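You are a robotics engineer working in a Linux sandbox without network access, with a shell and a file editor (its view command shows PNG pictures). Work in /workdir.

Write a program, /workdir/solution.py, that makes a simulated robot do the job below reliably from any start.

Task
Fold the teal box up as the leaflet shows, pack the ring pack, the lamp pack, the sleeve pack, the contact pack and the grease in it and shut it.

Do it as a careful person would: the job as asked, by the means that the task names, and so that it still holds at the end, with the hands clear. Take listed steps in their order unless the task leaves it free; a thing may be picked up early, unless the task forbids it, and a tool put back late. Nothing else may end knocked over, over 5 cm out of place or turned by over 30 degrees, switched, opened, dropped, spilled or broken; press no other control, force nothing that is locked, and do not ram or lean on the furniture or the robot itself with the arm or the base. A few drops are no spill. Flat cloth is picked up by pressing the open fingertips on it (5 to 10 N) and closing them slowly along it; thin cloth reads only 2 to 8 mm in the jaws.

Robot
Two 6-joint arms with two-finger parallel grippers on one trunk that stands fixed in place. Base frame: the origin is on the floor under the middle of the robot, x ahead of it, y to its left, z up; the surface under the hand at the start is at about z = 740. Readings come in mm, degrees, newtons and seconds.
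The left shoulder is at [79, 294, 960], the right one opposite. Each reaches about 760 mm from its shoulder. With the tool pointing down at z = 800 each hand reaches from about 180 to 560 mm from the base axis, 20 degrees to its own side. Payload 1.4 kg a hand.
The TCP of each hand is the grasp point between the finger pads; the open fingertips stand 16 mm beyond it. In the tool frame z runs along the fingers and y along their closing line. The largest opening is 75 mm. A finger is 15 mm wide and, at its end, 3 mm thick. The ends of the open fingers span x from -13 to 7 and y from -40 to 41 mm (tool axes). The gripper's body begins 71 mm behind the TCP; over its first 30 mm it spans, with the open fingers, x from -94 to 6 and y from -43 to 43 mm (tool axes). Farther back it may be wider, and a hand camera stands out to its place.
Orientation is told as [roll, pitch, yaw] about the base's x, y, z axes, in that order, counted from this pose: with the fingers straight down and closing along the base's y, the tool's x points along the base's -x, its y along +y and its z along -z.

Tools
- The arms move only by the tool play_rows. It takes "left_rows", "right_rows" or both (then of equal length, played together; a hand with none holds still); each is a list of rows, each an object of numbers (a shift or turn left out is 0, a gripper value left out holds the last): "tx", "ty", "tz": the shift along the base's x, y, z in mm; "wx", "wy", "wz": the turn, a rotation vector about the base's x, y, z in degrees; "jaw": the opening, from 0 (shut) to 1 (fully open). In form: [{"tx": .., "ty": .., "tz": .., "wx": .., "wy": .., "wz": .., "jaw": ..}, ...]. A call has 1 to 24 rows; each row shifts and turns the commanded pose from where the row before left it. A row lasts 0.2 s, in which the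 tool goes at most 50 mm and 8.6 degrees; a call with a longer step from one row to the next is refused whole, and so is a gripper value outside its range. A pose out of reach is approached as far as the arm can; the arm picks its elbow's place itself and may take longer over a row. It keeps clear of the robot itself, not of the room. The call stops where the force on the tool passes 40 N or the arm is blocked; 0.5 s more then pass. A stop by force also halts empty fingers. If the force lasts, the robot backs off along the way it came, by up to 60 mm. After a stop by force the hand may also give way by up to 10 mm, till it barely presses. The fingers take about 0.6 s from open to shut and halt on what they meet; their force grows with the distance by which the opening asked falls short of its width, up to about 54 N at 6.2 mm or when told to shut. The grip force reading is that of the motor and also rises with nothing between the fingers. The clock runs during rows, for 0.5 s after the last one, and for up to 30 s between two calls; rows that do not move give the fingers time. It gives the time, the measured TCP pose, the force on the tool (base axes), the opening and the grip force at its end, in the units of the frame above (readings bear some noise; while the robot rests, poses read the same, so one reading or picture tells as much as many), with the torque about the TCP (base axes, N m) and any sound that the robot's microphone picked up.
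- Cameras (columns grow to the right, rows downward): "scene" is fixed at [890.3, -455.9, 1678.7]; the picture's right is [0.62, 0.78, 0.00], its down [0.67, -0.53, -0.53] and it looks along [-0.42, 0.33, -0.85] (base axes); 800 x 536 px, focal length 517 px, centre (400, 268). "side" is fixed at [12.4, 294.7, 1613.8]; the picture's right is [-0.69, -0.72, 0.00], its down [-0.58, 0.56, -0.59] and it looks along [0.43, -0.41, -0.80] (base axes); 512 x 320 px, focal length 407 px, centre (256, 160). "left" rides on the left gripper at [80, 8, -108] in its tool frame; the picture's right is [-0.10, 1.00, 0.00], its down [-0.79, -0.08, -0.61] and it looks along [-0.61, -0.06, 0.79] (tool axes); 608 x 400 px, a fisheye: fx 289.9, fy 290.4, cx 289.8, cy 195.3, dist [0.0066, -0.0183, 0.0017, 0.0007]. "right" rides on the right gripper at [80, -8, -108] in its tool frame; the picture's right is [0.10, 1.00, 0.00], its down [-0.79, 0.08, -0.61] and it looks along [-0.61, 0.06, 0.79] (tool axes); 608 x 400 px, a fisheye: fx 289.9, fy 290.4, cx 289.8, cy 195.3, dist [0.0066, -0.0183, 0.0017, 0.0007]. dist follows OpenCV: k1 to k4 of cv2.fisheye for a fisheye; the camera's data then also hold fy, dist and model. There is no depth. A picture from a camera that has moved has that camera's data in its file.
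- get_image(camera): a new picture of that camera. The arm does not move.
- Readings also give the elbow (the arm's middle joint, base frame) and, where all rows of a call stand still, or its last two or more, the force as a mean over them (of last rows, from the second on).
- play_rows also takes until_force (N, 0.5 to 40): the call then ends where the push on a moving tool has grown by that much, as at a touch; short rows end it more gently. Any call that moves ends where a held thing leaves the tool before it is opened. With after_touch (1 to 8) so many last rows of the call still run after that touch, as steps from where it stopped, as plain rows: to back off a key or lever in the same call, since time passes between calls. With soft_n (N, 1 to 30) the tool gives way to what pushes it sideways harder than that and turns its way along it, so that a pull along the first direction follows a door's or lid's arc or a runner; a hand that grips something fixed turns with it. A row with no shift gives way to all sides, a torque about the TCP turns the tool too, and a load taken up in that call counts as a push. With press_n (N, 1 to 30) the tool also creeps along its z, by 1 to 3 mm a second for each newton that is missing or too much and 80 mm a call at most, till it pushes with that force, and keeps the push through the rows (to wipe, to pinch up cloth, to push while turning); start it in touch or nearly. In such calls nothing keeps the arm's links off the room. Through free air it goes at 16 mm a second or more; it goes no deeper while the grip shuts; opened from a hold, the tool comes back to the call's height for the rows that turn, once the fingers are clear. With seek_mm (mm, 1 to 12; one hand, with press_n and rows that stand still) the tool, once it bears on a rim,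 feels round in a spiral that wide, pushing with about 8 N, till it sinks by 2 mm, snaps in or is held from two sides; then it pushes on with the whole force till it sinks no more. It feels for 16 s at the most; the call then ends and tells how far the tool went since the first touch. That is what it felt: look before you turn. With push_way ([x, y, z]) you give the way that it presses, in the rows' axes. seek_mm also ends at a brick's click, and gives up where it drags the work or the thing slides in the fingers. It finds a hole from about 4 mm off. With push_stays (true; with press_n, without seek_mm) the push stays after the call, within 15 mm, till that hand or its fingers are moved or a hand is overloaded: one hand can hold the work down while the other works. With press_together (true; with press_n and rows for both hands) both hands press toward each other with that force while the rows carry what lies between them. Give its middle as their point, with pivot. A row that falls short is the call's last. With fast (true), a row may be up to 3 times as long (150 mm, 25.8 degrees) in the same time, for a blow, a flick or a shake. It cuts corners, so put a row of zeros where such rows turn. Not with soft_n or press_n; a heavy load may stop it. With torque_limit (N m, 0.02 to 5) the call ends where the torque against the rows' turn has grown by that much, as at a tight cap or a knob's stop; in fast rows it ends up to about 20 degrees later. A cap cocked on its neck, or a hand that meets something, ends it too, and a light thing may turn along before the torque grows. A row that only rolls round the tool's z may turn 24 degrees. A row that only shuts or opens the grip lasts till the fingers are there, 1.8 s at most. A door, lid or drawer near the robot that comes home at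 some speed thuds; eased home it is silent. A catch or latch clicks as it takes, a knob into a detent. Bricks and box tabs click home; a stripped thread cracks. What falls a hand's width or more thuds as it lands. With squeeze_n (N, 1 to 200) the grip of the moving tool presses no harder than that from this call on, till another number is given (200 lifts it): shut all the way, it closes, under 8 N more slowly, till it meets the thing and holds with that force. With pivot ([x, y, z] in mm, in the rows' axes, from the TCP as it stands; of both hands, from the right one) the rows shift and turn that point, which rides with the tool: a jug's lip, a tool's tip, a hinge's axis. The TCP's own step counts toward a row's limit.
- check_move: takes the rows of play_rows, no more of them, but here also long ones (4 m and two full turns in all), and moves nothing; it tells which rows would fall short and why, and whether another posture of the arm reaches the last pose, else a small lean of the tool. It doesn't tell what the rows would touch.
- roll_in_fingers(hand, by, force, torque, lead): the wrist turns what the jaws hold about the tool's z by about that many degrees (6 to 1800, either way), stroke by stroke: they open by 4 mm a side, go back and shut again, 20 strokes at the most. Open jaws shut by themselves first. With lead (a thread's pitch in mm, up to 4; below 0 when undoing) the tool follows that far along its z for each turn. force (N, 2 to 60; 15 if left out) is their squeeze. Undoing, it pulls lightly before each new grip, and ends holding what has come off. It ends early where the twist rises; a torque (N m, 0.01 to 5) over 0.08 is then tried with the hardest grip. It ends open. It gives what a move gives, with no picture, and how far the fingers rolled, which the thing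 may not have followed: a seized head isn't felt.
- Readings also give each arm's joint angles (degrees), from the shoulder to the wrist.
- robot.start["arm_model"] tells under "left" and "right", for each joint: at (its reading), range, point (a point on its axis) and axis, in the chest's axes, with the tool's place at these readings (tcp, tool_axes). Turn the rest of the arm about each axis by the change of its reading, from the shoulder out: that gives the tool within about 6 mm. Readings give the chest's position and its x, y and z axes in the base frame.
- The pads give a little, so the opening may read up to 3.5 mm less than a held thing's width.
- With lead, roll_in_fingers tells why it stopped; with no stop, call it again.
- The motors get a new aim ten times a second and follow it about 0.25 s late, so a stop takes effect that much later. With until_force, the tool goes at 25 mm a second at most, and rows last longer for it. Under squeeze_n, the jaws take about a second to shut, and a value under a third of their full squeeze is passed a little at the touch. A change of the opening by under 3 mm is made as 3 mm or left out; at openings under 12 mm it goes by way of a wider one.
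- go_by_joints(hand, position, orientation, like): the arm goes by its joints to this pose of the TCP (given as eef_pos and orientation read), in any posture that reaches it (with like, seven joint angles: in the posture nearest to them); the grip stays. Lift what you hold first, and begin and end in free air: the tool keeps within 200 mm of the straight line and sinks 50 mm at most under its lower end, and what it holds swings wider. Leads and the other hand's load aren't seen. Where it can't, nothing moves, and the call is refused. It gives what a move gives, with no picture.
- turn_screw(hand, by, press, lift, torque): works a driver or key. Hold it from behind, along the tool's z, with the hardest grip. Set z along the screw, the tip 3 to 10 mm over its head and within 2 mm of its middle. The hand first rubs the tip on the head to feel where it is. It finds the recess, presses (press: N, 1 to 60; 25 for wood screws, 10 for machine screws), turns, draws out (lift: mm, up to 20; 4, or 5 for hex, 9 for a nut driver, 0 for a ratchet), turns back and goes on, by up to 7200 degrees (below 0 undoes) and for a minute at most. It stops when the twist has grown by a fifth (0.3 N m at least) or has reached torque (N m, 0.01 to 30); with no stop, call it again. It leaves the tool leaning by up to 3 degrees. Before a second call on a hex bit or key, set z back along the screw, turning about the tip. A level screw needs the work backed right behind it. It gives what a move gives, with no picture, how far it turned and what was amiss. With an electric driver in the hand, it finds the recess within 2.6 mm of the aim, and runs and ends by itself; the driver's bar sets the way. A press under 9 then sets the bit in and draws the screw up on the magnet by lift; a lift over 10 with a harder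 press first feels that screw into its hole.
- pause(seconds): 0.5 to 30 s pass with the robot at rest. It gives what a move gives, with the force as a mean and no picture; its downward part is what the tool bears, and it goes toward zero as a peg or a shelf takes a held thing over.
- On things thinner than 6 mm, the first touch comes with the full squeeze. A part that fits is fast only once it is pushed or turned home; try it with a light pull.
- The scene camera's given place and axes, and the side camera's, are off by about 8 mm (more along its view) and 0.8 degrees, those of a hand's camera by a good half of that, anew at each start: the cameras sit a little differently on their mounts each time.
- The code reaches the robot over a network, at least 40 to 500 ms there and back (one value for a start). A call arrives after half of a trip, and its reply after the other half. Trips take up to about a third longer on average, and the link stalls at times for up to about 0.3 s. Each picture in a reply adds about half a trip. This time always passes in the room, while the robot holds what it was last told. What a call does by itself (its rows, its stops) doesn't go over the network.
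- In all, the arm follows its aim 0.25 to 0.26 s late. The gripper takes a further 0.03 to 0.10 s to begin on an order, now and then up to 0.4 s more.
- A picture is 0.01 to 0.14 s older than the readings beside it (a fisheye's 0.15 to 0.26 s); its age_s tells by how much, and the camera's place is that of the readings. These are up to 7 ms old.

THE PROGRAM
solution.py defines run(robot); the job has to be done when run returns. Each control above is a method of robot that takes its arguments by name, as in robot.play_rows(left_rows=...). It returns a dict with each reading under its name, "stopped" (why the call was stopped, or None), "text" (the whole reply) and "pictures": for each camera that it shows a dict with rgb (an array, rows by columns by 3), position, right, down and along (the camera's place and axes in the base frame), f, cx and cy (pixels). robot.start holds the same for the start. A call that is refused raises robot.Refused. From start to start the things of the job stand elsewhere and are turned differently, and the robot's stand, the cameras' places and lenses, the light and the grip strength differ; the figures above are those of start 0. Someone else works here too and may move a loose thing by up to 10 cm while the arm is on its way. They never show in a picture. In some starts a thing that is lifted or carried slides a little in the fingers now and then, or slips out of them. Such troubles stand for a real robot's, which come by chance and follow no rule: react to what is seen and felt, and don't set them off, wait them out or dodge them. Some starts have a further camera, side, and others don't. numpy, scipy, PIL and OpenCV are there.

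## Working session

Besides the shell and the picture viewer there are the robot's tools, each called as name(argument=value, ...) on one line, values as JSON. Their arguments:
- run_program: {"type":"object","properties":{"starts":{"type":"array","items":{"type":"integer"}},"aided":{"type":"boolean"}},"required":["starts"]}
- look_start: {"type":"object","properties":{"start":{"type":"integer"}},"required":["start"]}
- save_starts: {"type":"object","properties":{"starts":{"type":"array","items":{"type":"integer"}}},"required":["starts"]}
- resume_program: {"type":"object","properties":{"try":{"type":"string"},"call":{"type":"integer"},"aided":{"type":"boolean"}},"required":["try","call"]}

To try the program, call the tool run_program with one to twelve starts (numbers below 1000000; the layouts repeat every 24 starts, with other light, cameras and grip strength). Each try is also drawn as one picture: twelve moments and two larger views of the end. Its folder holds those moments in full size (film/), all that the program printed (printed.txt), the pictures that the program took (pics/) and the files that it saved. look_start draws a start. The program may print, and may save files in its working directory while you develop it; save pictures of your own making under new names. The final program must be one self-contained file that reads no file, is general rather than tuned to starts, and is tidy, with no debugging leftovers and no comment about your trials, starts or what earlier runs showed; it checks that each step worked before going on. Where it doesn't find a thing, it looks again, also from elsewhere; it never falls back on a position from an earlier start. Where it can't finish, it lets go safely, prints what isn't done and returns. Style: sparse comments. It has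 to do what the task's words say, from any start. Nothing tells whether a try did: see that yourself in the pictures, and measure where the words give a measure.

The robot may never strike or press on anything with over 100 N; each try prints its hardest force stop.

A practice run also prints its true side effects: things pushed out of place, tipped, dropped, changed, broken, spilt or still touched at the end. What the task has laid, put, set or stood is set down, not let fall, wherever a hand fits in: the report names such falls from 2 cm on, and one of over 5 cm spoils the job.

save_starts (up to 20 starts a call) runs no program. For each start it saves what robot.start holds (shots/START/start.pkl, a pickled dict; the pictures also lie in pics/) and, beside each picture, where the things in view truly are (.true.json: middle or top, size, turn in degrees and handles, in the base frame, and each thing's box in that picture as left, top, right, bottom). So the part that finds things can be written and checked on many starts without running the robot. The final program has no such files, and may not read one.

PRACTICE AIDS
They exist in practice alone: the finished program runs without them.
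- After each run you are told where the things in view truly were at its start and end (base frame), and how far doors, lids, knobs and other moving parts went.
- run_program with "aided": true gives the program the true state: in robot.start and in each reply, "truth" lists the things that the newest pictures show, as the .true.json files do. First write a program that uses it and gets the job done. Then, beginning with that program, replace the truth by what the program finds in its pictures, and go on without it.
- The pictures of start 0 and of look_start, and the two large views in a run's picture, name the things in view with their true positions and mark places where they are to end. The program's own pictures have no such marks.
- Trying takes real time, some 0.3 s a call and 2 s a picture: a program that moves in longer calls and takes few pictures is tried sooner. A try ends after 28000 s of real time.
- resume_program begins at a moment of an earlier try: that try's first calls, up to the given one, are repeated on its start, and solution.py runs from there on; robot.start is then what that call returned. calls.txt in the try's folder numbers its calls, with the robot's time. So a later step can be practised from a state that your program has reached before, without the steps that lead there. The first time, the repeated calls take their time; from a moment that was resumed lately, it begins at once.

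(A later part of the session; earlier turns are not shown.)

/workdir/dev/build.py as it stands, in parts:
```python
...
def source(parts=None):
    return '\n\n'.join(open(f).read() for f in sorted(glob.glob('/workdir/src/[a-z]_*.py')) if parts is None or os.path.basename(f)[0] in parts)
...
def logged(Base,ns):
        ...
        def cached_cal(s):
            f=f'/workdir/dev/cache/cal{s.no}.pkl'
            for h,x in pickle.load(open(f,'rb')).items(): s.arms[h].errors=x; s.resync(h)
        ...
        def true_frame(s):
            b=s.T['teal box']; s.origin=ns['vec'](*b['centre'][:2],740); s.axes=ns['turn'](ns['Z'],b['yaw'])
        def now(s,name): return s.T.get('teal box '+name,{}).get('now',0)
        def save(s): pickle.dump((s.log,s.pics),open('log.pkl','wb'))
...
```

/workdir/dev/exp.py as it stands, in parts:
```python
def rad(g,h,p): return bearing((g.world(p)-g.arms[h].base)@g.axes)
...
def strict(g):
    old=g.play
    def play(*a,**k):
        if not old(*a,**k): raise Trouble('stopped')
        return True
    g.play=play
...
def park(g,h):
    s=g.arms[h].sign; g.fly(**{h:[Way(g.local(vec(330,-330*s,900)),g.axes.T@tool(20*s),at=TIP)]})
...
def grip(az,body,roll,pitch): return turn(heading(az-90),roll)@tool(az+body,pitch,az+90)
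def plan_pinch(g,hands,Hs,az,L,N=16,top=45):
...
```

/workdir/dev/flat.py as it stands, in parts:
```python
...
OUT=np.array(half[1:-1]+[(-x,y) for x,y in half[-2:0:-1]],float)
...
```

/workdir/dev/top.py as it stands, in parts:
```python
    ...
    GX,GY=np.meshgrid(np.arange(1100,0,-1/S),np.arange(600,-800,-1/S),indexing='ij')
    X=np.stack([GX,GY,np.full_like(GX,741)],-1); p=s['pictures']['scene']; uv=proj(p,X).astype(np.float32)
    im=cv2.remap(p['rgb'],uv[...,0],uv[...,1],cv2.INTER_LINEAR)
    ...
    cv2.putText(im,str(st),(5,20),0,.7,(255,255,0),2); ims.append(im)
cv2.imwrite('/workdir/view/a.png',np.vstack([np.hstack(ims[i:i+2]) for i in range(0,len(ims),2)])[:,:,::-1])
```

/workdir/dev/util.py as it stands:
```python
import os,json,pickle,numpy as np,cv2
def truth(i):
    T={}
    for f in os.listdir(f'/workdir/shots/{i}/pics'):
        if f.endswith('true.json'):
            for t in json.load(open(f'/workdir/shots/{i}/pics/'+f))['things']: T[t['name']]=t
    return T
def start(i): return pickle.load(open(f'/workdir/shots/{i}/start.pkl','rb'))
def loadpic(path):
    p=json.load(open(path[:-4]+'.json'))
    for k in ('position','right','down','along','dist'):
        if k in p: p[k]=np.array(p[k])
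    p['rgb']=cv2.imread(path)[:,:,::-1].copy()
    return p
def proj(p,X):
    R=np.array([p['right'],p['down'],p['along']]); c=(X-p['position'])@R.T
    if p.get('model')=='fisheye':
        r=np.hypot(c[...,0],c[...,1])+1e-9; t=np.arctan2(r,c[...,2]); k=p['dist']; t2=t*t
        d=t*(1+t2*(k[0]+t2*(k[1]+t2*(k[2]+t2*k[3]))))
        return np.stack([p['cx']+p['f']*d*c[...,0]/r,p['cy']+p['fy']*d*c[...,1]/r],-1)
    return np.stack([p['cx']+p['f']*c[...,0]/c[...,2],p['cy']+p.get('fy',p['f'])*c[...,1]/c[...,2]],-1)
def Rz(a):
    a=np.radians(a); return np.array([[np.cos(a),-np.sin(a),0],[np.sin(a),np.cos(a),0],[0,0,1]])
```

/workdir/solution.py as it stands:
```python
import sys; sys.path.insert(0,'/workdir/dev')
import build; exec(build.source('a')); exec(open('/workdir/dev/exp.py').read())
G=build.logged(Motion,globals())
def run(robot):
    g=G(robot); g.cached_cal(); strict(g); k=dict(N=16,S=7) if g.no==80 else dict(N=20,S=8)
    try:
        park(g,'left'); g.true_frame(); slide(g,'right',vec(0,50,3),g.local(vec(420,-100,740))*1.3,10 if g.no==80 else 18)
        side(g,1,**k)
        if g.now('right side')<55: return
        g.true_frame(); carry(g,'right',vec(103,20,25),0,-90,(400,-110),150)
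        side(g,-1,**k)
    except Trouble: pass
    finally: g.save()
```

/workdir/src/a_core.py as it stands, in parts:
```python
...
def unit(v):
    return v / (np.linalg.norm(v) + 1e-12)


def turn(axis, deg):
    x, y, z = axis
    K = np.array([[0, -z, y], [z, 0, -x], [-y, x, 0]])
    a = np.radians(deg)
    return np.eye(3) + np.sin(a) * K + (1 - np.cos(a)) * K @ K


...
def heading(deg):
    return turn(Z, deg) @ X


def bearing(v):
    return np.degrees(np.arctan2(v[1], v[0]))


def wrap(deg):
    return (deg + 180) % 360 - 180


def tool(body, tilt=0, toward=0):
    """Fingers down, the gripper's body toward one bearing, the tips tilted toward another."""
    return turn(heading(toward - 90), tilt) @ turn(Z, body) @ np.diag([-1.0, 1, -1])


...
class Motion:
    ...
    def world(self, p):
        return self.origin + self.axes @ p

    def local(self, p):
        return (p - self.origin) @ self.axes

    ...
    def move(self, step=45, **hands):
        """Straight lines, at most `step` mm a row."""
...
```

```bash
cd /workdir; cat runs/013_start80/solution.py; cat runs/012_start80/solution.py; cat runs/012_start80/out.txt; cat runs/009_start8/solution.py; cat runs/009_start8/out.txt | head -30
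```

```text
import sys; sys.path.insert(0,'/workdir/dev')
from rig2 import *
def U(az): return np.array([np.cos(np.radians(az)),np.sin(np.radians(az)),0])
Z=np.array([0,0,1.])
def single(g,h,name,hinge,L,az,body,sq,N,angles,d=10,a0=-4):
    g.c,g.B=g.box(); pin=np.array([*hinge,2.])-U(az)*d; th=g.T.get(name,{}).get('now',0); w0=d+L*np.cos(np.radians(th))+2
    def P(a,w,j=None,n=N,z=0): 
        R=ori(body,a,az); u=U(az)*np.cos(np.radians(a))+Z*np.sin(np.radians(a)); return (pin+Z*z+u*w/2,R,w if j is None else j,-Z*n,pin)
    M=lambda tag,Q,**k: g.mv(tag,**{h:Q},**k)
    W=min(w0+14,73)
    M('',[P(0,W,n=0,z=70)]); M('',[P(a0,W,n=0,z=8),P(a0,W)],mm=15)
    j=max(w0-18,0) if th<40 else 0
    M('close',[P(a0,w) for w in np.linspace(W,w0,4)[1:]]+[P(a0,w0,j)]*3,squeeze_n=sq)
    b=a0
    for a in angles: M(f'roll{a}',[P(c,g.last[h+'_opening'],j) for c in np.arange(a,b,-5)[::-1]]); b=a
    w=g.last[h+'_opening']
    M('',[P(b,w+(73-w)*k,n=N/2) for k in (.3,.6,1)]+[P(c,73,n=N/2) for c in np.arange(0,b,8)[::-1]]); M('up',[P(0,73,n=0,z=70)])
def run(robot):
    g=Rig2(robot)
    try:
        g.calibrate()
        for A in ((8,16),(15,30,45),(20,45),(20,45),(20,45)):
            single(g,'right','teal box lid flap',(0,303),47,90,180,10,22,A)
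        g.call('pause','pause',seconds=10)
    finally: g.save()
import sys; sys.path.insert(0,'/workdir/dev')
from rig2 import *
def U(az): return np.array([np.cos(np.radians(az)),np.sin(np.radians(az)),0])
Z=np.array([0,0,1.])
def single(g,h,name,hinge,L,az,body,sq,N,angles,d=10,a0=-4):
    g.c,g.B=g.box(); pin=np.array([*hinge,2.])-U(az)*d; th=g.T[name]['now']; w0=d+L*np.cos(np.radians(th))+2
    def P(a,w,j=None,n=N,z=0): 
        R=ori(body,a,az); u=U(az)*np.cos(np.radians(a))+Z*np.sin(np.radians(a)); return (pin+Z*z+u*w/2,R,w if j is None else j,-Z*n,pin)
    M=lambda tag,Q,**k: g.mv(tag,**{h:Q},**k)
    W=min(w0+14,73)
    M('',[P(0,W,n=0,z=70)]); M('',[P(a0,W,n=0,z=8),P(a0,W)],mm=15)
    j=max(w0-18,0) if th<40 else 0
    M('close',[P(a0,w) for w in np.linspace(W,w0,4)[1:]]+[P(a0,w0,j)]*3,squeeze_n=sq)
    b=a0
    for a in angles: M(f'roll{a}',[P(c,g.last[h+'_opening'],j) for c in np.arange(a,b,-5)[::-1]]); b=a
    w=g.last[h+'_opening']
    M('',[P(b,w+(73-w)*k,n=N/2) for k in (.3,.6,1)]+[P(c,73,n=N/2) for c in np.arange(0,b,8)[::-1]]); M('up',[P(0,73,n=0,z=70)])
def run(robot):
    g=Rig2(robot)
    try:
        g.calibrate()
        for A in ((8,16),(15,30,45),(20,45),(20,45),(20,45)):
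            single(g,'right','teal box lid flap',(0,303),47,90,180,10,22,A)
        g.call('pause','pause',seconds=10)
    finally: g.save()
import sys; sys.path.insert(0,'/workdir/dev')
from rig2 import *
def U(az): return np.array([np.cos(np.radians(az)),np.sin(np.radians(az)),0])
Z=np.array([0,0,1.])
def hold(g,h,p,R):
    g.mv('',**{h:[((*p,60),R,0)]}); g.mv('hold',**{h:[((*p,10),),((*p,-22),)]},mm=15)
def lift(g,h,name,P,az,L,body,tilt=10,w=70):
    u=U(az); P=np.array([*P,0]); R=ori(body,tilt,az+180)
    low=R@[0,1,0]; low=low*np.sign(low@u)*w/2
    def arc(a,r,t=0): a=np.radians(a); return P+u*(r*np.cos(a)+t*np.sin(a))+Z*(r*np.sin(a)-t*np.cos(a))
    M=lambda tag,*Q,**k: g.mv(tag,**{h:[(p-low,R,w) for p in Q]},**k)
    M('over',P+u*(L+6)+Z*60); M('down',P+u*(L+6)+Z*8,P+u*(L+6)-Z*7,mm=15)
    M('in',P+u*(L-24)-Z*4,mm=6); g.pic(h)
    for a in (25,50,75): M(f'arc{a}',*[arc(b,L-24)+Z*5 for b in (a-16,a-8,a)],mm=5)
    g.pic(h)
    M('off',arc(50,L+25),mm=10); g.call('pause','pause',seconds=2)
def single(g,h,pin,az,body,sq):
    def P(z,a,w,j=None): 
        R=ori(body,a,az); u=U(az)*np.cos(np.radians(a))+Z*np.sin(np.radians(a)); return (np.array([*pin,z])+u*w/2,R,j or w)
    M=lambda tag,Q,**k: (g.mv(tag,**{h:Q},**k),print(g.last[h+'_finger_force']))
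    M('over',[P(60,0,72)]); M('down',[P(10,-1,72),P(-26,-1,72)],mm=15)
    M('close+roll',[P(-26,-1,w) for w in (68,64,60)]+[P(-26,-1,58,48)]*3+[P(-26,a,58,48) for a in (4,10,16,22)],squeeze_n=sq)
    M('roll',[P(-26,a,56,45) for a in (28,34,40,46)])
    M('open',[P(-26,46,56,72)]*4); g.call('pause','pause',seconds=2); g.pic(h)
def run(robot):
    g=Rig2(robot)
    try:
        g.calibrate()
        if g.no==80: return single(g,'right',(0,290),90,180,9)
        if g.no==8: return single(g,'left',(30,-135),270,180,9)
        if g.no==56:
            g.mv('',right=[((0,380,120),ori(180),0)])
            hold(g,'left',(0,130),ori(150,28,150)); lift(g,'right','teal box lid flap',(0,303),90,47,180)
    finally: g.save()
!! reach left [  30. -171.   60.] 16 [12.7 72.7 26.9 82.  88.7 -6.4]
#1 over t=2   l[  48.9 -171.3   50.8] d[ 7.3 -1.6 -5.4] F[ 4  1 -1] o72 | [0 0 1] 0 t0 
0.1
!! reach left [  30.  -171.     9.4] 9 [12.3 72.6 38.1 71.7 87.7 -6.8]
!! reach left [  30.  -171.   -26.6] 8 [12.3 97.   1.9 89.9 87.7 -6.8]
#2 down t=5   l[  61.4 -168.1  -11.2] d[-3.4 -1.3 34.2] F[-7 -2  8] o72 | [0 0 2] 0 t0 
0.0
!! reach left [  30.  -169.   -26.6] 8 [12.5 98.1  1.9 91.2 87.7 -6.6]
!! reach left [  30.  -167.   -26.6] 8 [12.8 99.1  1.9 92.1 87.7 -6.3]
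!! reach left [  30.  -165.   -26.5] 73 [13.  87.1 15.4 80.4 87.7 -6.1]
!! reach left [  30.  -164.   -26.5] 71 [13.1 87.  15.6 80.2 87.7 -6. ]
!! reach left [  30.  -164.   -26.5] 71 [13.1 87.  15.6 80.2 87.7 -6. ]
!! reach left [  30.  -164.   -26.5] 71 [13.1 87.  15.6 80.2 87.7 -6. ]
!! reach left [  30.  -163.9  -24. ] 6 [14.7 95.   1.9 87.8 92.7 -4.4]
!! reach left [  30.  -163.6  -21. ] 4 [16.8 99.8  1.9 92.1 98.7 -2.4]
!! reach left [  30.  -162.9  -18. ] 5 [ 18.8  80.1  30.7  72.2 104.7  -0.3]
!! reach left [  30.  -161.9  -15.1] 12 [ 20.9  86.7  17.8  79.3 110.8   1.9]
#3 close+roll t=8   l[  41.3 -163.7    9.3] d[ 6.1 -1.7 24.4] F[-2  2  6] o49 | [-1  1  2] -1 t0 
0.2
!! reach left [  30.  -159.7  -12.9] 51 [ 22.9  86.2  19.6  79.1 116.7   4.2]
!! reach left [  30.  -158.2  -10.3] 14 [ 24.8  83.7  26.9  76.3 122.6   6.8]
!! reach left [  30.  -156.4   -8. ] 19 [ 26.6  84.7  26.9  77.6 128.4   9.6]
!! reach left [  30.  -154.5   -5.9] 24 [ 28.2  84.3  30.2  77.7 134.1  12.8]
#4 roll t=10 stopped in row 2 (left hand): the arm was blocked (hand on something outside); the commanded pose is now the measured one ['stops so far: 1'] l[  43.7 -162.1   10.1] d[-13.5  -3.2  14.5] F[-1 -1  0] o46 | [-1  1  2] -1 t0 
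0.1
!! reach left [  30.  -154.5   -5.9] 25 [ 28.2  85.9  26.9  79.3 134.1  12.8]
!! reach left [  30.  -154.5   -5.9] 25 [ 28.2  85.9  26.9  79.3 134.1  12.8]
!! reach left [  30.  -154.5   -5.9] 25 [ 28.2  85.9  26.9  79.3 134.1  12.8]
!! reach left [  30.  -154.5   -5.9] 25 [ 28.2  85.9  26.9  79.3 134.1  12.8]
#5 open t=11  ['left hand out of reach, approached as far as the arm can: row 1 (row 1: the arm would meet the other arm; short by 5.0 mm and 5.0 degrees)', 'stops so far: 1'] l[  43.5 -167.    18. ] d[-11.7  -8.4  22.6] F[-6 -2  1] o72 | [-1  3  2] 0 t0 
```

View /workdir/runs/021_start80/film/04_20s.png

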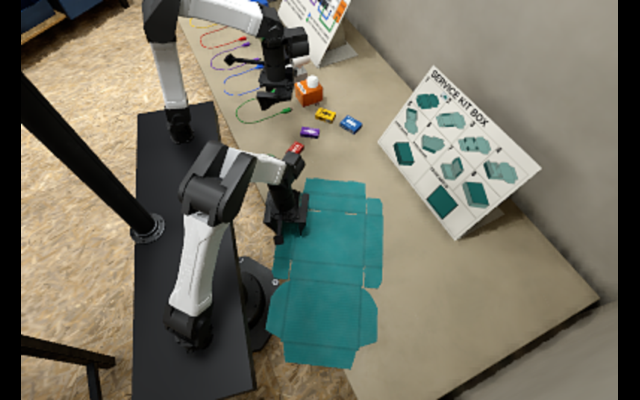

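```bash
cd /workdir; cat > solution.py <<'E'
import sys; sys.path.insert(0,'/workdir/dev')
import build; exec(build.source('a')); exec(open('/workdir/dev/exp.py').read())
G=build.logged(Motion,globals())
def pinch2(g,h,H,body,p0,p1,az,L,N,S,push,r0,top=45):
    H=vec(*H); u=heading(az); R=lambda roll:grip(az,body,roll,np.interp(roll,(20,top),(p0,p1))); sg=-np.sign(body)
    inner=lambda w:TIP-Y*sg*w/2; outer=lambda w:inner(-w)
    E=H+u*L; E[2]=0; w0=73
    def M(tag,W,**k): g.tag=tag; g.move(**{h:W},**k)
    g.fly(**{h:[Way(E+u*8+Z*60,R(r0),w0,at=outer(w0))]})
    M('slide',[Way(E+u*8+Z*8),Way(E+u*8,force=-Z*4),Way(E-u*3,force=-Z*4-u*3)],step=15)
    pin=g.tip(h,inner(w0)); pin[2]=3
    P=lambda roll,w,j=None,n=N:Way(pin,R(roll),w if j is None else j,-Z*n-u*n*push,inner(w))
    M('load',[P(r0,w0,n=6),P(r0,w0)]+[P(r0,w0,w0-6)]*3,squeeze_n=S,step=15)
    for a,j in((0,64),(6,62),(12,60),(20,58),(32,55),(45,52)):
        M(f'roll{a}',[P(a,min(g.read[h+'_opening'],72),j)])
    M('unroll',[P(top,60,75),P(top,75)]+[P(a,75,n=N/2) for a in np.linspace(top,0,7)[1:]])
def run(robot):
    g=G(robot); g.cached_cal(); strict(g); k=dict(N=22,S=12,push=.15,r0=-6) if g.no==80 else dict(N=22,S=17,push=.3,r0=-6)
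    try:
        g.true_frame(); pinch2(g,'right',(101.5,0,1.5),-90,0,-20,0,53.5,**k)
    except Trouble: pass
    finally: g.save()
E
```

```text
(no output)
```

resume_program(try="021_start80", call=3, aided=true)

```text
start 80: the program ran to its end; ended at 30 s after 10 calls; force stops 0; side effects: kitbox is still touched; picture: runs/022_start80/film.png
truly, at the start (base frame, mm): teal box middle [505.0, 21.0, 741.0], turned 161.0 degrees; ring pack middle [612.0, 309.0, 750.0], turned -54.0 degrees; teal box inside top [505.0, 19.0, 743.0], turned 161.0 degrees; lamp pack middle [536.0, 373.0, 751.0], turned -38.0 degrees; sleeve pack middle [393.0, 244.0, 750.0], turned -137.0 degrees; contact pack middle [462.0, 310.0, 749.0], turned 155.0 degrees; grease middle [301.0, 219.0, 750.0], turned -89.0 degrees; teal box right back ear middle [347.0, -43.0, 741.0], turned to 0.0 degrees (shut 90.0, open 0.0); teal box right side middle [384.0, 63.0, 741.0], turned to 0.0 degrees (shut 90.0, open 0.0); teal box right lid wing middle [320.0, -152.0, 741.0], turned to 0.0 degrees (shut 90.0, open 0.0); teal box back wall middle [468.0, -86.0, 741.0], turned to -0.0 degrees (shut 90.0, open 0.0); teal box right front ear middle [422.0, 169.0, 741.0], turned to -0.0 degrees (shut 90.0, open 0.0); teal box lid middle [432.0, -188.0, 741.0], turned to 0.0 degrees (shut 90.0, open 0.0); green patch lead middle [287.0, 473.0, 743.0]; green patch plug middle [405.0, 439.0, 745.0], turned -78.0 degrees; teal box front wall middle [543.0, 128.0, 741.0], turned to -0.0 degrees (shut 90.0, open 0.0)
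truly, at the end (base frame, mm): teal box middle [427.0, -89.0, 741.0], turned 159.0 degrees; ring pack middle [612.0, 309.0, 750.0], turned -54.0 degrees; teal box inside top [426.0, -91.0, 743.0], turned 159.0 degrees; lamp pack middle [536.0, 373.0, 751.0], turned -38.0 degrees; sleeve pack middle [393.0, 244.0, 750.0], turned -137.0 degrees; contact pack middle [462.0, 310.0, 749.0], turned 155.0 degrees; grease middle [301.0, 219.0, 750.0], turned -89.0 degrees; teal box right side middle [307.0, -44.0, 742.0], turned to 0.1 degrees (shut 90.0, open 0.0); teal box right back ear middle [268.0, -150.0, 742.0], turned to 0.1 degrees (shut 90.0, open 0.0); teal box right front ear middle [347.0, 61.0, 742.0], turned to 0.2 degrees (shut 90.0, open 0.0); teal box back wall middle [387.0, -195.0, 742.0], turned to 0.0 degrees (shut 90.0, open 0.0); teal box front wall middle [467.0, 17.0, 742.0], turned to 0.1 degrees (shut 90.0, open 0.0); teal box wall top middle [477.0, 45.0, 742.0], turned to 0.0 degrees (shut 90.0, open 0.0); teal box inner wall middle [488.0, 72.0, 742.0], turned to 0.0 degrees (shut 90.0, open 0.0); green patch plug middle [405.0, 439.0, 745.0], turned -78.0 degrees; teal box right lid wing middle [238.0, -258.0, 742.0], turned to 0.0 degrees (shut 90.0, open 0.0)
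truly, parts that move: teal box right back ear turns from 90 (shut) to 0 (open) degrees: 0 at the start, 0 to 0.1 on the way, 0.1 at the end; teal box right side turns from 90 (shut) to 0 (open) degrees: 0 at the start, 0 to 0.1 on the way, 0.1 at the end; teal box right lid wing turns from 90 (shut) to 0 (open) degrees: 0 at the start, 0 to 0 on the way, 0 at the end; teal box back wall turns from 90 (shut) to 0 (open) degrees: -0 at the start, -0 to -0 on the way, 0 at the end; teal box right front ear turns from 90 (shut) to 0 (open) degrees: -0 at the start, -0 to 0.2 on the way, 0.2 at the end; teal box lid turns from 90 (shut) to 0 (open) degrees: 0 at the start, 0 to 0 on the way, 0 at the end; teal box front wall turns from 90 (shut) to 0 (open) degrees: -0 at the start, -0 to 0.1 on the way, 0.1 at the end; teal box left side turns from 90 (shut) to 0 (open) degrees: 0 at the start, 0 to 0.1 on the way, 0.1 at the end
```

resume_program(try="021_start56", call=3, aided=true)

```text
start 56: the program ran to its end; ended at 29 s after 10 calls; force stops 0; side effects: kitbox is still touched; picture: runs/023_start56/film.png
truly, at the start (base frame, mm): teal box middle [505.0, 21.0, 741.0], turned 161.0 degrees; ring pack middle [612.0, 309.0, 750.0], turned -54.0 degrees; teal box inside top [505.0, 19.0, 743.0], turned 161.0 degrees; lamp pack middle [536.0, 373.0, 751.0], turned -38.0 degrees; sleeve pack middle [393.0, 244.0, 750.0], turned -137.0 degrees; contact pack middle [462.0, 310.0, 749.0], turned 155.0 degrees; grease middle [301.0, 219.0, 750.0], turned -89.0 degrees; teal box right back ear middle [347.0, -43.0, 741.0], turned to 0.0 degrees (shut 90.0, open 0.0); teal box right side middle [384.0, 63.0, 741.0], turned to 0.0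 degrees (shut 90.0, open 0.0); teal box right lid wing middle [320.0, -152.0, 741.0], turned to 0.0 degrees (shut 90.0, open 0.0); teal box right front ear middle [422.0, 169.0, 741.0], turned to -0.0 degrees (shut 90.0, open 0.0); green patch lead middle [287.0, 473.0, 743.0]; green patch plug middle [405.0, 439.0, 745.0], turned -78.0 degrees; teal box back wall middle [468.0, -86.0, 741.0], turned to -0.0 degrees (shut 90.0, open 0.0); teal box lid middle [432.0, -188.0, 741.0], turned to 0.0 degrees (shut 90.0, open 0.0); teal box front wall middle [543.0, 128.0, 741.0], turned to -0.0 degrees (shut 90.0, open 0.0)
truly, at the end (base frame, mm): teal box middle [440.0, -110.0, 741.0], turned 158.0 degrees; ring pack middle [612.0, 309.0, 750.0], turned -54.0 degrees; teal box inside top [439.0, -112.0, 743.0], turned 158.0 degrees; lamp pack middle [536.0, 373.0, 751.0], turned -38.0 degrees; sleeve pack middle [393.0, 244.0, 750.0], turned -137.0 degrees; contact pack middle [462.0, 310.0, 749.0], turned 155.0 degrees; grease middle [301.0, 219.0, 750.0], turned -89.0 degrees; teal box right side middle [322.0, -63.0, 748.0], turned to 13.6 degrees (shut 90.0, open 0.0); teal box right back ear middle [280.0, -168.0, 748.0], turned to 0.1 degrees (shut 90.0, open 0.0); teal box right front ear middle [363.0, 42.0, 748.0], turned to 0.0 degrees (shut 90.0, open 0.0); teal box back wall middle [398.0, -215.0, 742.0], turned to 0.0 degrees (shut 90.0, open 0.0); teal box front wall middle [482.0, -5.0, 742.0], turned to 0.1 degrees (shut 90.0, open 0.0); teal box wall top middle [493.0, 23.0, 742.0], turned to 0.0 degrees (shut 90.0, open 0.0); teal box inner wall middle [504.0, 50.0, 742.0], turned to 0.0 degrees (shut 90.0, open 0.0); green patch plug middle [405.0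, 439.0, 745.0], turned -78.0 degrees; teal box right lid wing middle [247.0, -275.0, 742.0], turned to 0.0 degrees (shut 90.0, open 0.0)
truly, parts that move: teal box right back ear turns from 90 (shut) to 0 (open) degrees: 0 at the start, 0 to 0.1 on the way, 0.1 at the end; teal box right side turns from 90 (shut) to 0 (open) degrees: 0 at the start, 0 to 36.3 on the way, 13.6 at the end; teal box right lid wing turns from 90 (shut) to 0 (open) degrees: 0 at the start, 0 to 0 on the way, 0 at the end; teal box right front ear turns from 90 (shut) to 0 (open) degrees: -0 at the start, -0 to -0 on the way, 0 at the end; teal box back wall turns from 90 (shut) to 0 (open) degrees: -0 at the start, -0 to -0 on the way, 0 at the end; teal box lid turns from 90 (shut) to 0 (open) degrees: 0 at the start, 0 to 0 on the way, 0 at the end; teal box front wall turns from 90 (shut) to 0 (open) degrees: -0 at the start, -0 to 0.1 on the way, 0.1 at the end; teal box left side turns from 90 (shut) to 0 (open) degrees: 0 at the start, 0 to 0.1 on the way, 0.1 at the end
```

```bash
cd /workdir; cat runs/022*/out.txt; cat runs/023*/out.txt
```

```text
#1 pinch2 t=10 r[164 1 63] e[1 1 3] F[1 4 -1] o73/0 | 427,-89,160 
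#2 M slide t=13 r[158 2 -1] e[6 2 -1] F[5 -3 4] o74/2 | 428,-89,159 
#3 M load t=20 r[89 2 3] e[4 0 0] F[4 -3 21] o71/8 | 426,-89,159 
#4 M roll0 t=22 r[87 2 3] e[1 0 0] F[3 0 20] o63/0 | 426,-89,159 
#5 M roll6 t=22 r[89 2 3] e[4 0 0] F[5 1 20] o63/0 | 426,-89,160 
#6 M roll12 t=24 r[86 3 3] e[1 1 0] F[5 0 20] o60/0 | 426,-89,160 
#7 M roll20 t=25 r[87 3 2] e[2 1 -1] F[7 3 21] o59/0 | 426,-89,160 
#8 M roll32 t=26 r[84 4 1] e[-1 2 -2] F[5 1 20] o55/0 | 426,-89,160 
#9 M roll45 t=28 r[83 5 0] e[-3 3 -3] F[8 2 22] o51/0 | 426,-89,160 
#10 M unroll t=30 r[87 2 5] e[1 0 2] F[1 -1 10] o75/0 | 427,-89,159 
#1 pinch2 t=10 r[164 -1 59] e[1 -1 -1] F[0 -1 0] o73/0 | 419,-100,160 
#2 M slide t=12 r[148 1 -2] e[-4 1 -2] F[3 2 2] o73/1 | 423,-102,159 
#3 M load t=19 r[77 1 3] e[2 0 0] F[8 0 21] o72/15 | 423,-102,159 
#4 M roll0 t=21 r[77 2 3] e[1 0 0] F[7 0 21] o72/16 | 423,-102,159 R=9
#5 M roll6 t=22 r[75 2 3] e[0 1 0] F[8 1 20] o71/16 | 423,-102,159 R=17
#6 M roll12 t=23 r[75 2 3] e[0 1 0] F[6 2 20] o69/11 | 423,-102,159 R=26
#7 M roll20 t=24 r[77 3 2] e[1 2 -1] F[8 0 18] o64/8 | 423,-102,159 R=36
#8 M roll32 t=25 r[66 3 1] e[-9 2 -2] F[10 3 20] o57/0 | 439,-110,158 
#9 M roll45 t=26 r[65 3 0] e[-10 2 -3] F[7 0 21] o51/0 | 439,-110,158 R=14
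#10 M unroll t=29 r[69 0 5] e[-7 -1 2] F[-1 -5 11] o75/0 | 440,-110,158 
```

```bash
cd /workdir
cat >> dev/exp.py <<'E'
def shove(g,h,p,goal,yaw,N=14,gain=1.25):
    d=g.local(vec(*goal,740)); a=wrap(yaw-bearing(g.axes[:,0])); d=(turn(Z,a)@p+d-p)*gain; a*=gain
    n=int(np.linalg.norm(d)/25+abs(a)/6)+1; P=[p+d*k/n for k in range(n+1)]; c=rad(g,h,p+d/2)-a/2
    def R(k):
        t=np.clip((np.linalg.norm((g.world(P[k])-g.arms[h].base)[:2])-380)/5.5,0,40); return tool(c+a*k/n,t,c+a*k/n)
    g.fly(**{h:[Way(p+Z*50,R(0),73,at=TIP)]})
    g.move(step=30,**{h:[Way(p+Z*10),Way(p-Z*3),Way(p,force=-Z*N)]+[Way(P[k],R(k),force=-Z*N+unit(d)*(.4*N+1.5)*min(1,np.linalg.norm(d)/10)) for k in range(1,n+1)]+[Way(force=-Z*N),Way(),Way(P[-1]+Z*50)]})
def pinch3(g,h,H,body,p0,p1,az,L,N=22,S=12,push=.15,r0=-6,top=45,steps=(12,24,45)):
    H=vec(*H); u=heading(az); R=lambda roll:grip(az,body,roll,np.interp(roll,(15,top),(p0,p1))); sg=-np.sign(body)
    inner=lambda w:TIP-Y*sg*w/2; outer=lambda w:inner(-w)
    E=H+u*L; E[2]=0; w0=min(73,L+24)
    def M(tag,W,**k): g.tag=tag; g.move(**{h:W},**k)
    g.fly(**{h:[Way(E+u*8+Z*70,R(r0),w0,at=outer(w0))]})
    M('slide',[Way(E+u*8+Z*8),Way(E+u*8,force=-Z*4),Way(E-u*3,force=-Z*4-u*2)],step=15)
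    pin=g.tip(h,inner(w0)); pin[2]=3
    P=lambda roll,w,j=None,n=N:Way(pin,R(roll),w if j is None else j,-Z*n-u*n*push*np.interp(roll,(10,35),(1,0)),inner(w))
    M('load',[P(r0,w0,n=6),P(r0,w0),P(r0,w0,w0-7)],squeeze_n=S,step=15); b=r0
    for a in steps:
        M(f'roll{a}',[P(c,w0-3-c/6,w0-9-c/5) for c in np.arange(a,b,-6)[::-1]]); b=a
    M('unroll',[P(top,62,75),P(top,75)]+[P(a,75,n=N/2) for a in np.linspace(top,0,7)[1:]])
    if g.now(g.flap)<8: return M('up',[Way(pin+Z*3),Way(pin+Z*70)])
    M('grip',[P(0,w0),P(0,w0-4,w0-12)])
    M('roll2',[P(a,w0-6-a/3,w0-14-a/3) for a in np.linspace(0,top,8)[1:]])
    M('close',[P(top,w) for w in np.linspace(w0-30,6,9)],squeeze_n=S+4)
    M('open',[P(top,w,n=N*.6) for w in (20,35,50,65)]+[P(a,65,n=N*.5) for a in np.linspace(top,8,6)]+[Way(pin+Z*3),Way(pin+Z*90)])
E
cat > solution.py <<'E'
import sys; sys.path.insert(0,'/workdir/dev')
import build; exec(build.source('a')); exec(open('/workdir/dev/exp.py').read())
G=build.logged(Motion,globals())
def run(robot):
    g=G(robot); g.cached_cal(); strict(g); k={80:dict(S=12),56:dict(S=14,r0=-8),104:dict(S=10)}[g.no]
    try:
        park(g,'left')
        for i in range(3):
            g.true_frame()
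            if np.linalg.norm(g.origin[:2]-[400,-110])<8 and abs(wrap(bearing(g.axes[:,0])-152))<3: break
            shove(g,'right',vec(-20,40,3),(400,-110),152)
        g.true_frame(); b=plan_pinch(g,['right'],[vec(-101.5,y,1.5) for y in(0,28,55)],180,53.5,N=22); print(b); g.flap='left side'
        pinch3(g,*b[1:],180,53.5,**k)
    except Trouble: pass
    finally: g.save()
E
```

```text
(no output)
```

run_program(starts=[56,80,104], aided=true)

```text
start 56: the program ran to its end; ended at 34 s after 16 calls; force stops 0; side effects: none; picture: runs/024_start56/film.png
truly, at the start (base frame, mm): teal box middle [505.0, 21.0, 741.0], turned 161.0 degrees; ring pack middle [612.0, 309.0, 750.0], turned -54.0 degrees; teal box inside top [505.0, 19.0, 743.0], turned 161.0 degrees; lamp pack middle [536.0, 373.0, 751.0], turned -38.0 degrees; sleeve pack middle [393.0, 244.0, 750.0], turned -137.0 degrees; contact pack middle [462.0, 310.0, 749.0], turned 155.0 degrees; grease middle [301.0, 219.0, 750.0], turned -89.0 degrees; teal box right back ear middle [347.0, -43.0, 741.0], turned to 0.0 degrees (shut 90.0, open 0.0); teal box right side middle [384.0, 63.0, 741.0], turned to 0.0 degrees (shut 90.0, open 0.0); teal box right lid wing middle [320.0, -152.0, 741.0], turned to 0.0 degrees (shut 90.0, open 0.0); teal box right front ear middle [422.0, 169.0, 741.0], turned to -0.0 degrees (shut 90.0, open 0.0); green patch lead middle [287.0, 473.0, 743.0]; green patch plug middle [405.0, 439.0, 745.0], turned -78.0 degrees; teal box back wall middle [468.0, -86.0, 741.0], turned to -0.0 degrees (shut 90.0, open 0.0); teal box lid middle [432.0, -188.0, 741.0], turned to 0.0 degrees (shut 90.0, open 0.0); teal box front wall middle [543.0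, 128.0, 741.0], turned to -0.0 degrees (shut 90.0, open 0.0)
truly, at the end (base frame, mm): teal box middle [395.0, -108.0, 742.0], turned 158.0 degrees; ring pack middle [612.0, 309.0, 750.0], turned -54.0 degrees; teal box inside top [394.0, -109.0, 743.0], turned 158.0 degrees; lamp pack middle [536.0, 373.0, 751.0], turned -38.0 degrees; sleeve pack middle [393.0, 244.0, 750.0], turned -137.0 degrees; contact pack middle [462.0, 310.0, 749.0], turned 155.0 degrees; grease middle [301.0, 219.0, 750.0], turned -89.0 degrees; teal box left back ear middle [471.0, -260.0, 742.0], turned to 0.1 degrees (shut 90.0, open 0.0); teal box left side middle [514.0, -156.0, 742.0], turned to 0.1 degrees (shut 90.0, open 0.0); teal box back wall middle [352.0, -213.0, 742.0], turned to -0.0 degrees (shut 90.0, open 0.0); teal box left lid wing middle [419.0, -360.0, 742.0], turned to 0.1 degrees (shut 90.0, open 0.0); teal box left front ear middle [556.0, -52.0, 742.0], turned to 0.0 degrees (shut 90.0, open 0.0); teal box lid middle [312.0, -313.0, 741.0], turned to -0.0 degrees (shut 90.0, open 0.0); green patch plug middle [405.0, 439.0, 745.0], turned -78.0 degrees; green patch lead middle [287.0, 473.0, 743.0]; teal box front wall middle [437.0, -3.0, 742.0], turned to 0.0 degrees (shut 90.0, open 0.0)
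truly, parts that move: teal box right back ear turns from 90 (shut) to 0 (open) degrees: 0 at the start, 0 to 0.1 on the way, 0.1 at the end; teal box right side turns from 90 (shut) to 0 (open) degrees: 0 at the start, 0 to 0.1 on the way, 0.1 at the end; teal box right lid wing turns from 90 (shut) to 0 (open) degrees: 0 at the start, 0 to 0 on the way, 0 at the end; teal box right front ear turns from 90 (shut) to 0 (open) degrees: -0 at the start, -0 to -0 on the way, -0 at the end; teal box back wall turns from 90 (shut) to 0 (open) degrees: -0 at the start, -0 to -0 on the way, -0 at the end; teal box lid turns from 90 (shut) to 0 (open) degrees: 0 at the start, 0 to 0 on the way, -0 at the end; teal box front wall turns from 90 (shut) to 0 (open) degrees: -0 at the start, -0 to -0 on the way, 0 at the end; teal box left side turns from 90 (shut) to 0 (open) degrees: 0 at the start, 0 to 0.1 on the way, 0.1 at the end

start 80: the program ran to its end; ended at 37 s after 16 calls; force stops 0; side effects: none; picture: runs/024_start80/film.png
truly, at the start (base frame, mm): teal box middle [505.0, 21.0, 741.0], turned 161.0 degrees; ring pack middle [612.0, 309.0, 750.0], turned -54.0 degrees; teal box inside top [505.0, 19.0, 743.0], turned 161.0 degrees; lamp pack middle [536.0, 373.0, 751.0], turned -38.0 degrees; sleeve pack middle [393.0, 244.0, 750.0], turned -137.0 degrees; contact pack middle [462.0, 310.0, 749.0], turned 155.0 degrees; grease middle [301.0, 219.0, 750.0], turned -89.0 degrees; teal box right back ear middle [347.0, -43.0, 741.0], turned to 0.0 degrees (shut 90.0, open 0.0); teal box right side middle [384.0, 63.0, 741.0], turned to 0.0 degrees (shut 90.0, open 0.0); teal box right lid wing middle [320.0, -152.0, 741.0],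 turned to 0.0 degrees (shut 90.0, open 0.0); teal box back wall middle [468.0, -86.0, 741.0], turned to -0.0 degrees (shut 90.0, open 0.0); teal box right front ear middle [422.0, 169.0, 741.0], turned to -0.0 degrees (shut 90.0, open 0.0); teal box lid middle [432.0, -188.0, 741.0], turned to 0.0 degrees (shut 90.0, open 0.0); green patch lead middle [287.0, 473.0, 743.0]; green patch plug middle [405.0, 439.0, 745.0], turned -78.0 degrees; teal box front wall middle [543.0, 128.0, 741.0], turned to -0.0 degrees (shut 90.0, open 0.0)
truly, at the end (base frame, mm): teal box middle [395.0, -110.0, 742.0], turned 157.0 degrees; ring pack middle [612.0, 309.0, 750.0], turned -54.0 degrees; teal box inside top [394.0, -112.0, 743.0], turned 157.0 degrees; lamp pack middle [536.0, 373.0, 751.0], turned -38.0 degrees; sleeve pack middle [393.0, 244.0, 750.0], turned -137.0 degrees; contact pack middle [462.0, 310.0, 749.0], turned 155.0 degrees; grease middle [301.0, 219.0, 750.0], turned -89.0 degrees; teal box left back ear middle [470.0, -263.0, 742.0], turned to 0.1 degrees (shut 90.0, open 0.0); teal box left side middle [513.0, -159.0, 742.0], turned to 0.1 degrees (shut 90.0, open 0.0); teal box back wall middle [351.0, -214.0, 741.0], turned to -0.0 degrees (shut 90.0, open 0.0); teal box left lid wing middle [417.0, -363.0, 742.0], turned to 0.1 degrees (shut 90.0, open 0.0); teal box left front ear middle [557.0, -55.0, 742.0], turned to 0.1 degrees (shut 90.0, open 0.0); teal box lid middle [310.0, -314.0, 741.0], turned to -0.0 degrees (shut 90.0, open 0.0); green patch plug middle [405.0, 439.0, 745.0], turned -78.0 degrees; teal box front wall middle [439.0, -5.0, 742.0], turned to 0.0 degrees (shut 90.0, open 0.0); green patch lead middle [287.0, 473.0, 743.0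]
truly, parts that move: teal box right back ear turns from 90 (shut) to 0 (open) degrees: 0 at the start, 0 to 0.1 on the way, 0.1 at the end; teal box right side turns from 90 (shut) to 0 (open) degrees: 0 at the start, 0 to 0.1 on the way, 0.1 at the end; teal box right lid wing turns from 90 (shut) to 0 (open) degrees: 0 at the start, 0 to 0 on the way, 0 at the end; teal box back wall turns from 90 (shut) to 0 (open) degrees: -0 at the start, -0 to -0 on the way, -0 at the end; teal box right front ear turns from 90 (shut) to 0 (open) degrees: -0 at the start, -0 to -0 on the way, -0 at the end; teal box lid turns from 90 (shut) to 0 (open) degrees: 0 at the start, 0 to 0 on the way, -0 at the end; teal box front wall turns from 90 (shut) to 0 (open) degrees: -0 at the start, -0 to -0 on the way, 0 at the end; teal box left side turns from 90 (shut) to 0 (open) degrees: 0 at the start, 0 to 0.1 on the way, 0.1 at the end

start 104: the program ran to its end; ended at 13 s after 6 calls; force stops 1, the hardest at 40 N; side effects: kitbox is still touched; picture: runs/024_start104/film.png
truly, at the start (base frame, mm): teal box middle [505.0, 21.0, 741.0], turned 161.0 degrees; ring pack middle [612.0, 309.0, 750.0], turned -54.0 degrees; teal box inside top [505.0, 19.0, 743.0], turned 161.0 degrees; lamp pack middle [536.0, 373.0, 751.0], turned -38.0 degrees; sleeve pack middle [393.0, 244.0, 750.0], turned -137.0 degrees; contact pack middle [462.0, 310.0, 749.0], turned 155.0 degrees; grease middle [301.0, 219.0, 750.0], turned -89.0 degrees; teal box right back ear middle [347.0, -43.0, 741.0], turned to 0.0 degrees (shut 90.0, open 0.0); teal box right side middle [384.0, 63.0, 741.0], turned to 0.0 degrees (shut 90.0, open 0.0); teal box right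 lid wing middle [320.0, -152.0, 741.0], turned to 0.0 degrees (shut 90.0, open 0.0); green patch plug middle [405.0, 439.0, 745.0], turned -78.0 degrees; teal box right front ear middle [422.0, 169.0, 741.0], turned to -0.0 degrees (shut 90.0, open 0.0); teal box back wall middle [468.0, -86.0, 741.0], turned to -0.0 degrees (shut 90.0, open 0.0); green patch lead middle [287.0, 473.0, 743.0]; teal box lid middle [432.0, -188.0, 741.0], turned to 0.0 degrees (shut 90.0, open 0.0); green patch plug middle [382.0, 551.0, 745.0], turned -78.0 degrees
truly, at the end (base frame, mm): teal box middle [389.0, -100.0, 741.0], turned 159.0 degrees; ring pack middle [612.0, 309.0, 750.0], turned -54.0 degrees; teal box inside top [389.0, -102.0, 743.0], turned 159.0 degrees; lamp pack middle [536.0, 373.0, 751.0], turned -38.0 degrees; sleeve pack middle [393.0, 244.0, 750.0], turned -137.0 degrees; contact pack middle [462.0, 310.0, 749.0], turned 155.0 degrees; grease middle [301.0, 219.0, 750.0], turned -89.0 degrees; teal box back wall middle [349.0, -206.0, 742.0], turned to 0.0 degrees (shut 90.0, open 0.0); teal box left side middle [509.0, -145.0, 742.0], turned to 0.1 degrees (shut 90.0, open 0.0); teal box left back ear middle [469.0, -251.0, 742.0], turned to 0.1 degrees (shut 90.0, open 0.0); teal box right side middle [269.0, -55.0, 742.0], turned to 0.1 degrees (shut 90.0, open 0.0); teal box front wall middle [429.0, 6.0, 742.0], turned to 0.0 degrees (shut 90.0, open 0.0); teal box right back ear middle [230.0, -160.0, 742.0], turned to 0.1 degrees (shut 90.0, open 0.0); teal box lid middle [311.0, -307.0, 742.0], turned to -0.0 degrees (shut 90.0, open 0.0); teal box wall top middle [440.0, 34.0, 742.0], turned to -0.0 degrees (shut 90.0, open 0.0); teal box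 left front ear middle [549.0, -40.0, 742.0], turned to 0.1 degrees (shut 90.0, open 0.0)
truly, parts that move: teal box right back ear turns from 90 (shut) to 0 (open) degrees: 0 at the start, 0 to 0.1 on the way, 0.1 at the end; teal box right side turns from 90 (shut) to 0 (open) degrees: 0 at the start, 0 to 0.1 on the way, 0.1 at the end; teal box right lid wing turns from 90 (shut) to 0 (open) degrees: 0 at the start, 0 to 0 on the way, 0 at the end; teal box right front ear turns from 90 (shut) to 0 (open) degrees: -0 at the start, -0 to -0 on the way, -0 at the end; teal box back wall turns from 90 (shut) to 0 (open) degrees: -0 at the start, -0 to -0 on the way, 0 at the end; teal box lid turns from 90 (shut) to 0 (open) degrees: 0 at the start, 0 to 0 on the way, -0 at the end; teal box left side turns from 90 (shut) to 0 (open) degrees: 0 at the start, 0 to 0.1 on the way, 0.1 at the end; teal box left back ear turns from 90 (shut) to 0 (open) degrees: 0 at the start, 0 to 0.1 on the way, 0.1 at the end
```

```bash
cd /workdir; for d in runs/024*; do echo $d; cat $d/out.txt; done
```

```text
runs/024_start104
#1 park t=1 l[329 332 163] e[-1 2 3] F[-2 0 1] o75/0 | 505,21,161 
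#2 shove t=4 r[-21 38 56] e[-1 -2 3] F[6 7 1] o75/0 | 505,21,161 
#3 shove t=9 r[63 241 26] e[4 0 -27] F[0 0 -1] o75/0 | 389,-100,159 
#4 shove t=10 r[62 239 50] e[3 -2 -3] F[-2 -1 -3] o75/0 | 389,-100,159 
#5 shove t=12 r[-17 39 52] e[3 -1 -1] F[4 6 1] o75/0 | 389,-100,159 
#6 shove t=13 stopped in row 5 (right hand): the force on the tool passed its limit at 40 N (the readings are from after the stop); the commanded pose is now the measured one ['stops so far: 1, the hardest at 40 N'] r[-19 39 5] e[12 -11 -48] F[0 -1 0] o75/0 | 389,-100,159 
runs/024_start56
#1 park t=1 l[328 329 159] e[-2 -1 -1] F[-3 0 0] o75/0 | 505,21,161 
#2 shove t=3 r[-20 37 58] e[0 -3 5] F[1 0 2] o75/0 | 505,21,161 
#3 shove t=8 r[62 243 26] e[3 3 -27] F[1 0 -3] o75/0 | 402,-91,159 
#4 shove t=9 r[61 242 51] e[2 1 -2] F[0 -1 -1] o75/0 | 402,-91,159 
#5 shove t=10 r[-21 41 53] e[-1 1 0] F[5 6 0] o75/0 | 402,-91,159 
#6 shove t=14 r[-21 67 50] e[-1 1 -3] F[-1 -1 -2] o75/0 | 395,-108,158 
#7 shove t=15 r[-23 40 54] e[-3 0 1] F[-2 -2 -1] o75/0 | 395,-108,158 
#8 shove t=18 r[-23 42 51] e[-1 0 -2] F[0 0 -2] o75/0 | 395,-108,158 
(np.float64(-22.42067070417903), 'right', (np.float64(-101.5), np.float64(55.0), np.float64(1.5)), 90, 20, -15)
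#9 pinch3 t=20 r[-163 55 72] e[0 0 2] F[-3 -2 0] o75/0 | 395,-108,158 
#10 M slide t=22 r[-156 55 2] e[-4 0 2] F[-8 -3 5] o75/0 | 395,-108,158 
#11 M load t=25 r[-89 61 3] e[-5 6 0] F[3 0 23] o66/0 | 395,-108,158 
#12 M roll12 t=27 r[-82 60 -1] e[1 5 -4] F[-5 -1 20] o62/0 | 395,-108,158 
#13 M roll24 t=28 r[-81 59 -3] e[2 4 -6] F[-3 1 18] o58/0 | 395,-108,158 
#14 M roll45 t=30 r[-84 53 -2] e[0 -2 -5] F[-1 1 21] o53/0 | 395,-108,158 
#15 M unroll t=33 r[-89 59 3] e[-6 3 0] F[0 2 8] o75/0 | 395,-108,158 
#16 M up t=34 r[-83 59 70] e[0 4 -3] F[-1 1 -2] o75/0 | 395,-108,158 
runs/024_start80
#1 park t=1 l[331 330 163] e[1 0 3] F[3 -1 2] o75/0 | 505,21,161 
#2 shove t=3 r[-21 40 55] e[-1 0 2] F[5 7 1] o75/0 | 505,21,161 
#3 shove t=9 r[61 244 25] e[2 3 -28] F[-3 -2 -3] o75/0 | 398,-100,157 
#4 shove t=10 r[61 244 50] e[2 3 -3] F[0 1 -3] o75/0 | 398,-100,157 
#5 shove t=11 r[-20 42 52] e[0 2 -1] F[3 3 1] o75/0 | 398,-100,157 
#6 shove t=15 r[-21 53 50] e[1 1 -3] F[1 -1 -1] o75/0 | 396,-109,157 
#7 shove t=16 r[-21 41 53] e[-1 1 0] F[-1 1 2] o75/0 | 396,-109,157 
#8 shove t=19 r[-21 42 51] e[0 1 -2] F[0 -1 -2] o75/0 | 396,-109,157 
(np.float64(-21.571368884233195), 'right', (np.float64(-101.5), np.float64(55.0), np.float64(1.5)), 90, 20, -15)
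#9 pinch3 t=21 r[-164 57 70] e[-1 2 0] F[6 3 -1] o75/0 | 396,-109,157 
#10 M slide t=24 r[-157 57 2] e[-5 2 2] F[-1 1 4] o75/0 | 396,-109,157 
#11 M load t=27 r[-88 62 1] e[-4 6 -2] F[2 0 21] o68/0 | 396,-109,157 
#12 M roll12 t=29 r[-84 62 -1] e[0 5 -4] F[-5 -1 19] o61/0 | 397,-109,157 
#13 M roll24 t=30 r[-84 60 -2] e[0 3 -5] F[-6 0 17] o60/0 | 397,-109,157 
#14 M roll45 t=32 r[-86 54 -1] e[-2 -2 -4] F[-2 4 20] o56/0 | 397,-109,157 
#15 M unroll t=35 r[-89 60 3] e[-6 3 0] F[1 1 10] o75/0 | 395,-110,157 
#16 M up t=36 r[-84 59 72] e[0 2 -1] F[-3 -1 -2] o75/0 | 395,-110,157 
```

```bash
cd /workdir
cat dev/top.py; cat > /tmp/t.py <<'E'
import sys; sys.path.insert(0,'/workdir/dev')
from util import *
from flat import OUT
ims=[]
S=.27
for st in range(24):
    p=start(st)['pictures']['scene']; T=truth(st)
    GY,GX=np.meshgrid(np.arange(500,-750,-1/S),np.arange(900,100,-1/S))
    uv=proj(p,np.stack([GX,GY,np.full_like(GX,740)],-1)).astype(np.float32); im=cv2.remap(p['rgb'],uv[...,0],uv[...,1],cv2.INTER_LINEAR)
    f=lambda x,y:(int((500-y)*S),int((900-x)*S))
    for s in(1,-1): cv2.circle(im,f(60,300*s),int(500*S),(255,255,0),1)
    cv2.line(im,f(300,500),f(300,-750),(255,255,255),1); cv2.line(im,f(100,0),f(900,0),(255,255,255),1)
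    for n in('ring pack','lamp pack','sleeve pack','contact pack','grease'):
        if n in T: cv2.circle(im,f(*T[n]['centre'][:2]),3,(255,0,255),-1)
    cv2.putText(im,str(st),(3,14),0,.5,(255,0,0),2); ims.append(im)
cv2.imwrite('/workdir/view/a.png',np.vstack([np.hstack(ims[i:i+4]) for i in range(0,24,4)])[:,:,::-1])
E
python3 /tmp/t.py
```

```text
from util import *; import sys
ims=[]
for st in map(int,sys.argv[1:]):
    s=start(st); S=0.5
    GX,GY=np.meshgrid(np.arange(1100,0,-1/S),np.arange(600,-800,-1/S),indexing='ij')
    X=np.stack([GX,GY,np.full_like(GX,741)],-1); p=s['pictures']['scene']; uv=proj(p,X).astype(np.float32)
    im=cv2.remap(p['rgb'],uv[...,0],uv[...,1],cv2.INTER_LINEAR)
    px=lambda x,y:(int((600-y)*S),int((1100-x)*S))
    for y in (300,-300):
        cv2.circle(im,px(60,y),int(490*S),(255,255,0),1); cv2.circle(im,px(60,y),4,(255,0,0),-1)
    for x in range(0,1100,100):
        for y in range(-800,700,100): cv2.circle(im,px(x,y),1,(255,0,0),-1)
    cv2.putText(im,str(st),(5,20),0,.7,(255,255,0),2); ims.append(im)
cv2.imwrite('/workdir/view/a.png',np.vstack([np.hstack(ims[i:i+2]) for i in range(0,len(ims),2)])[:,:,::-1])
```

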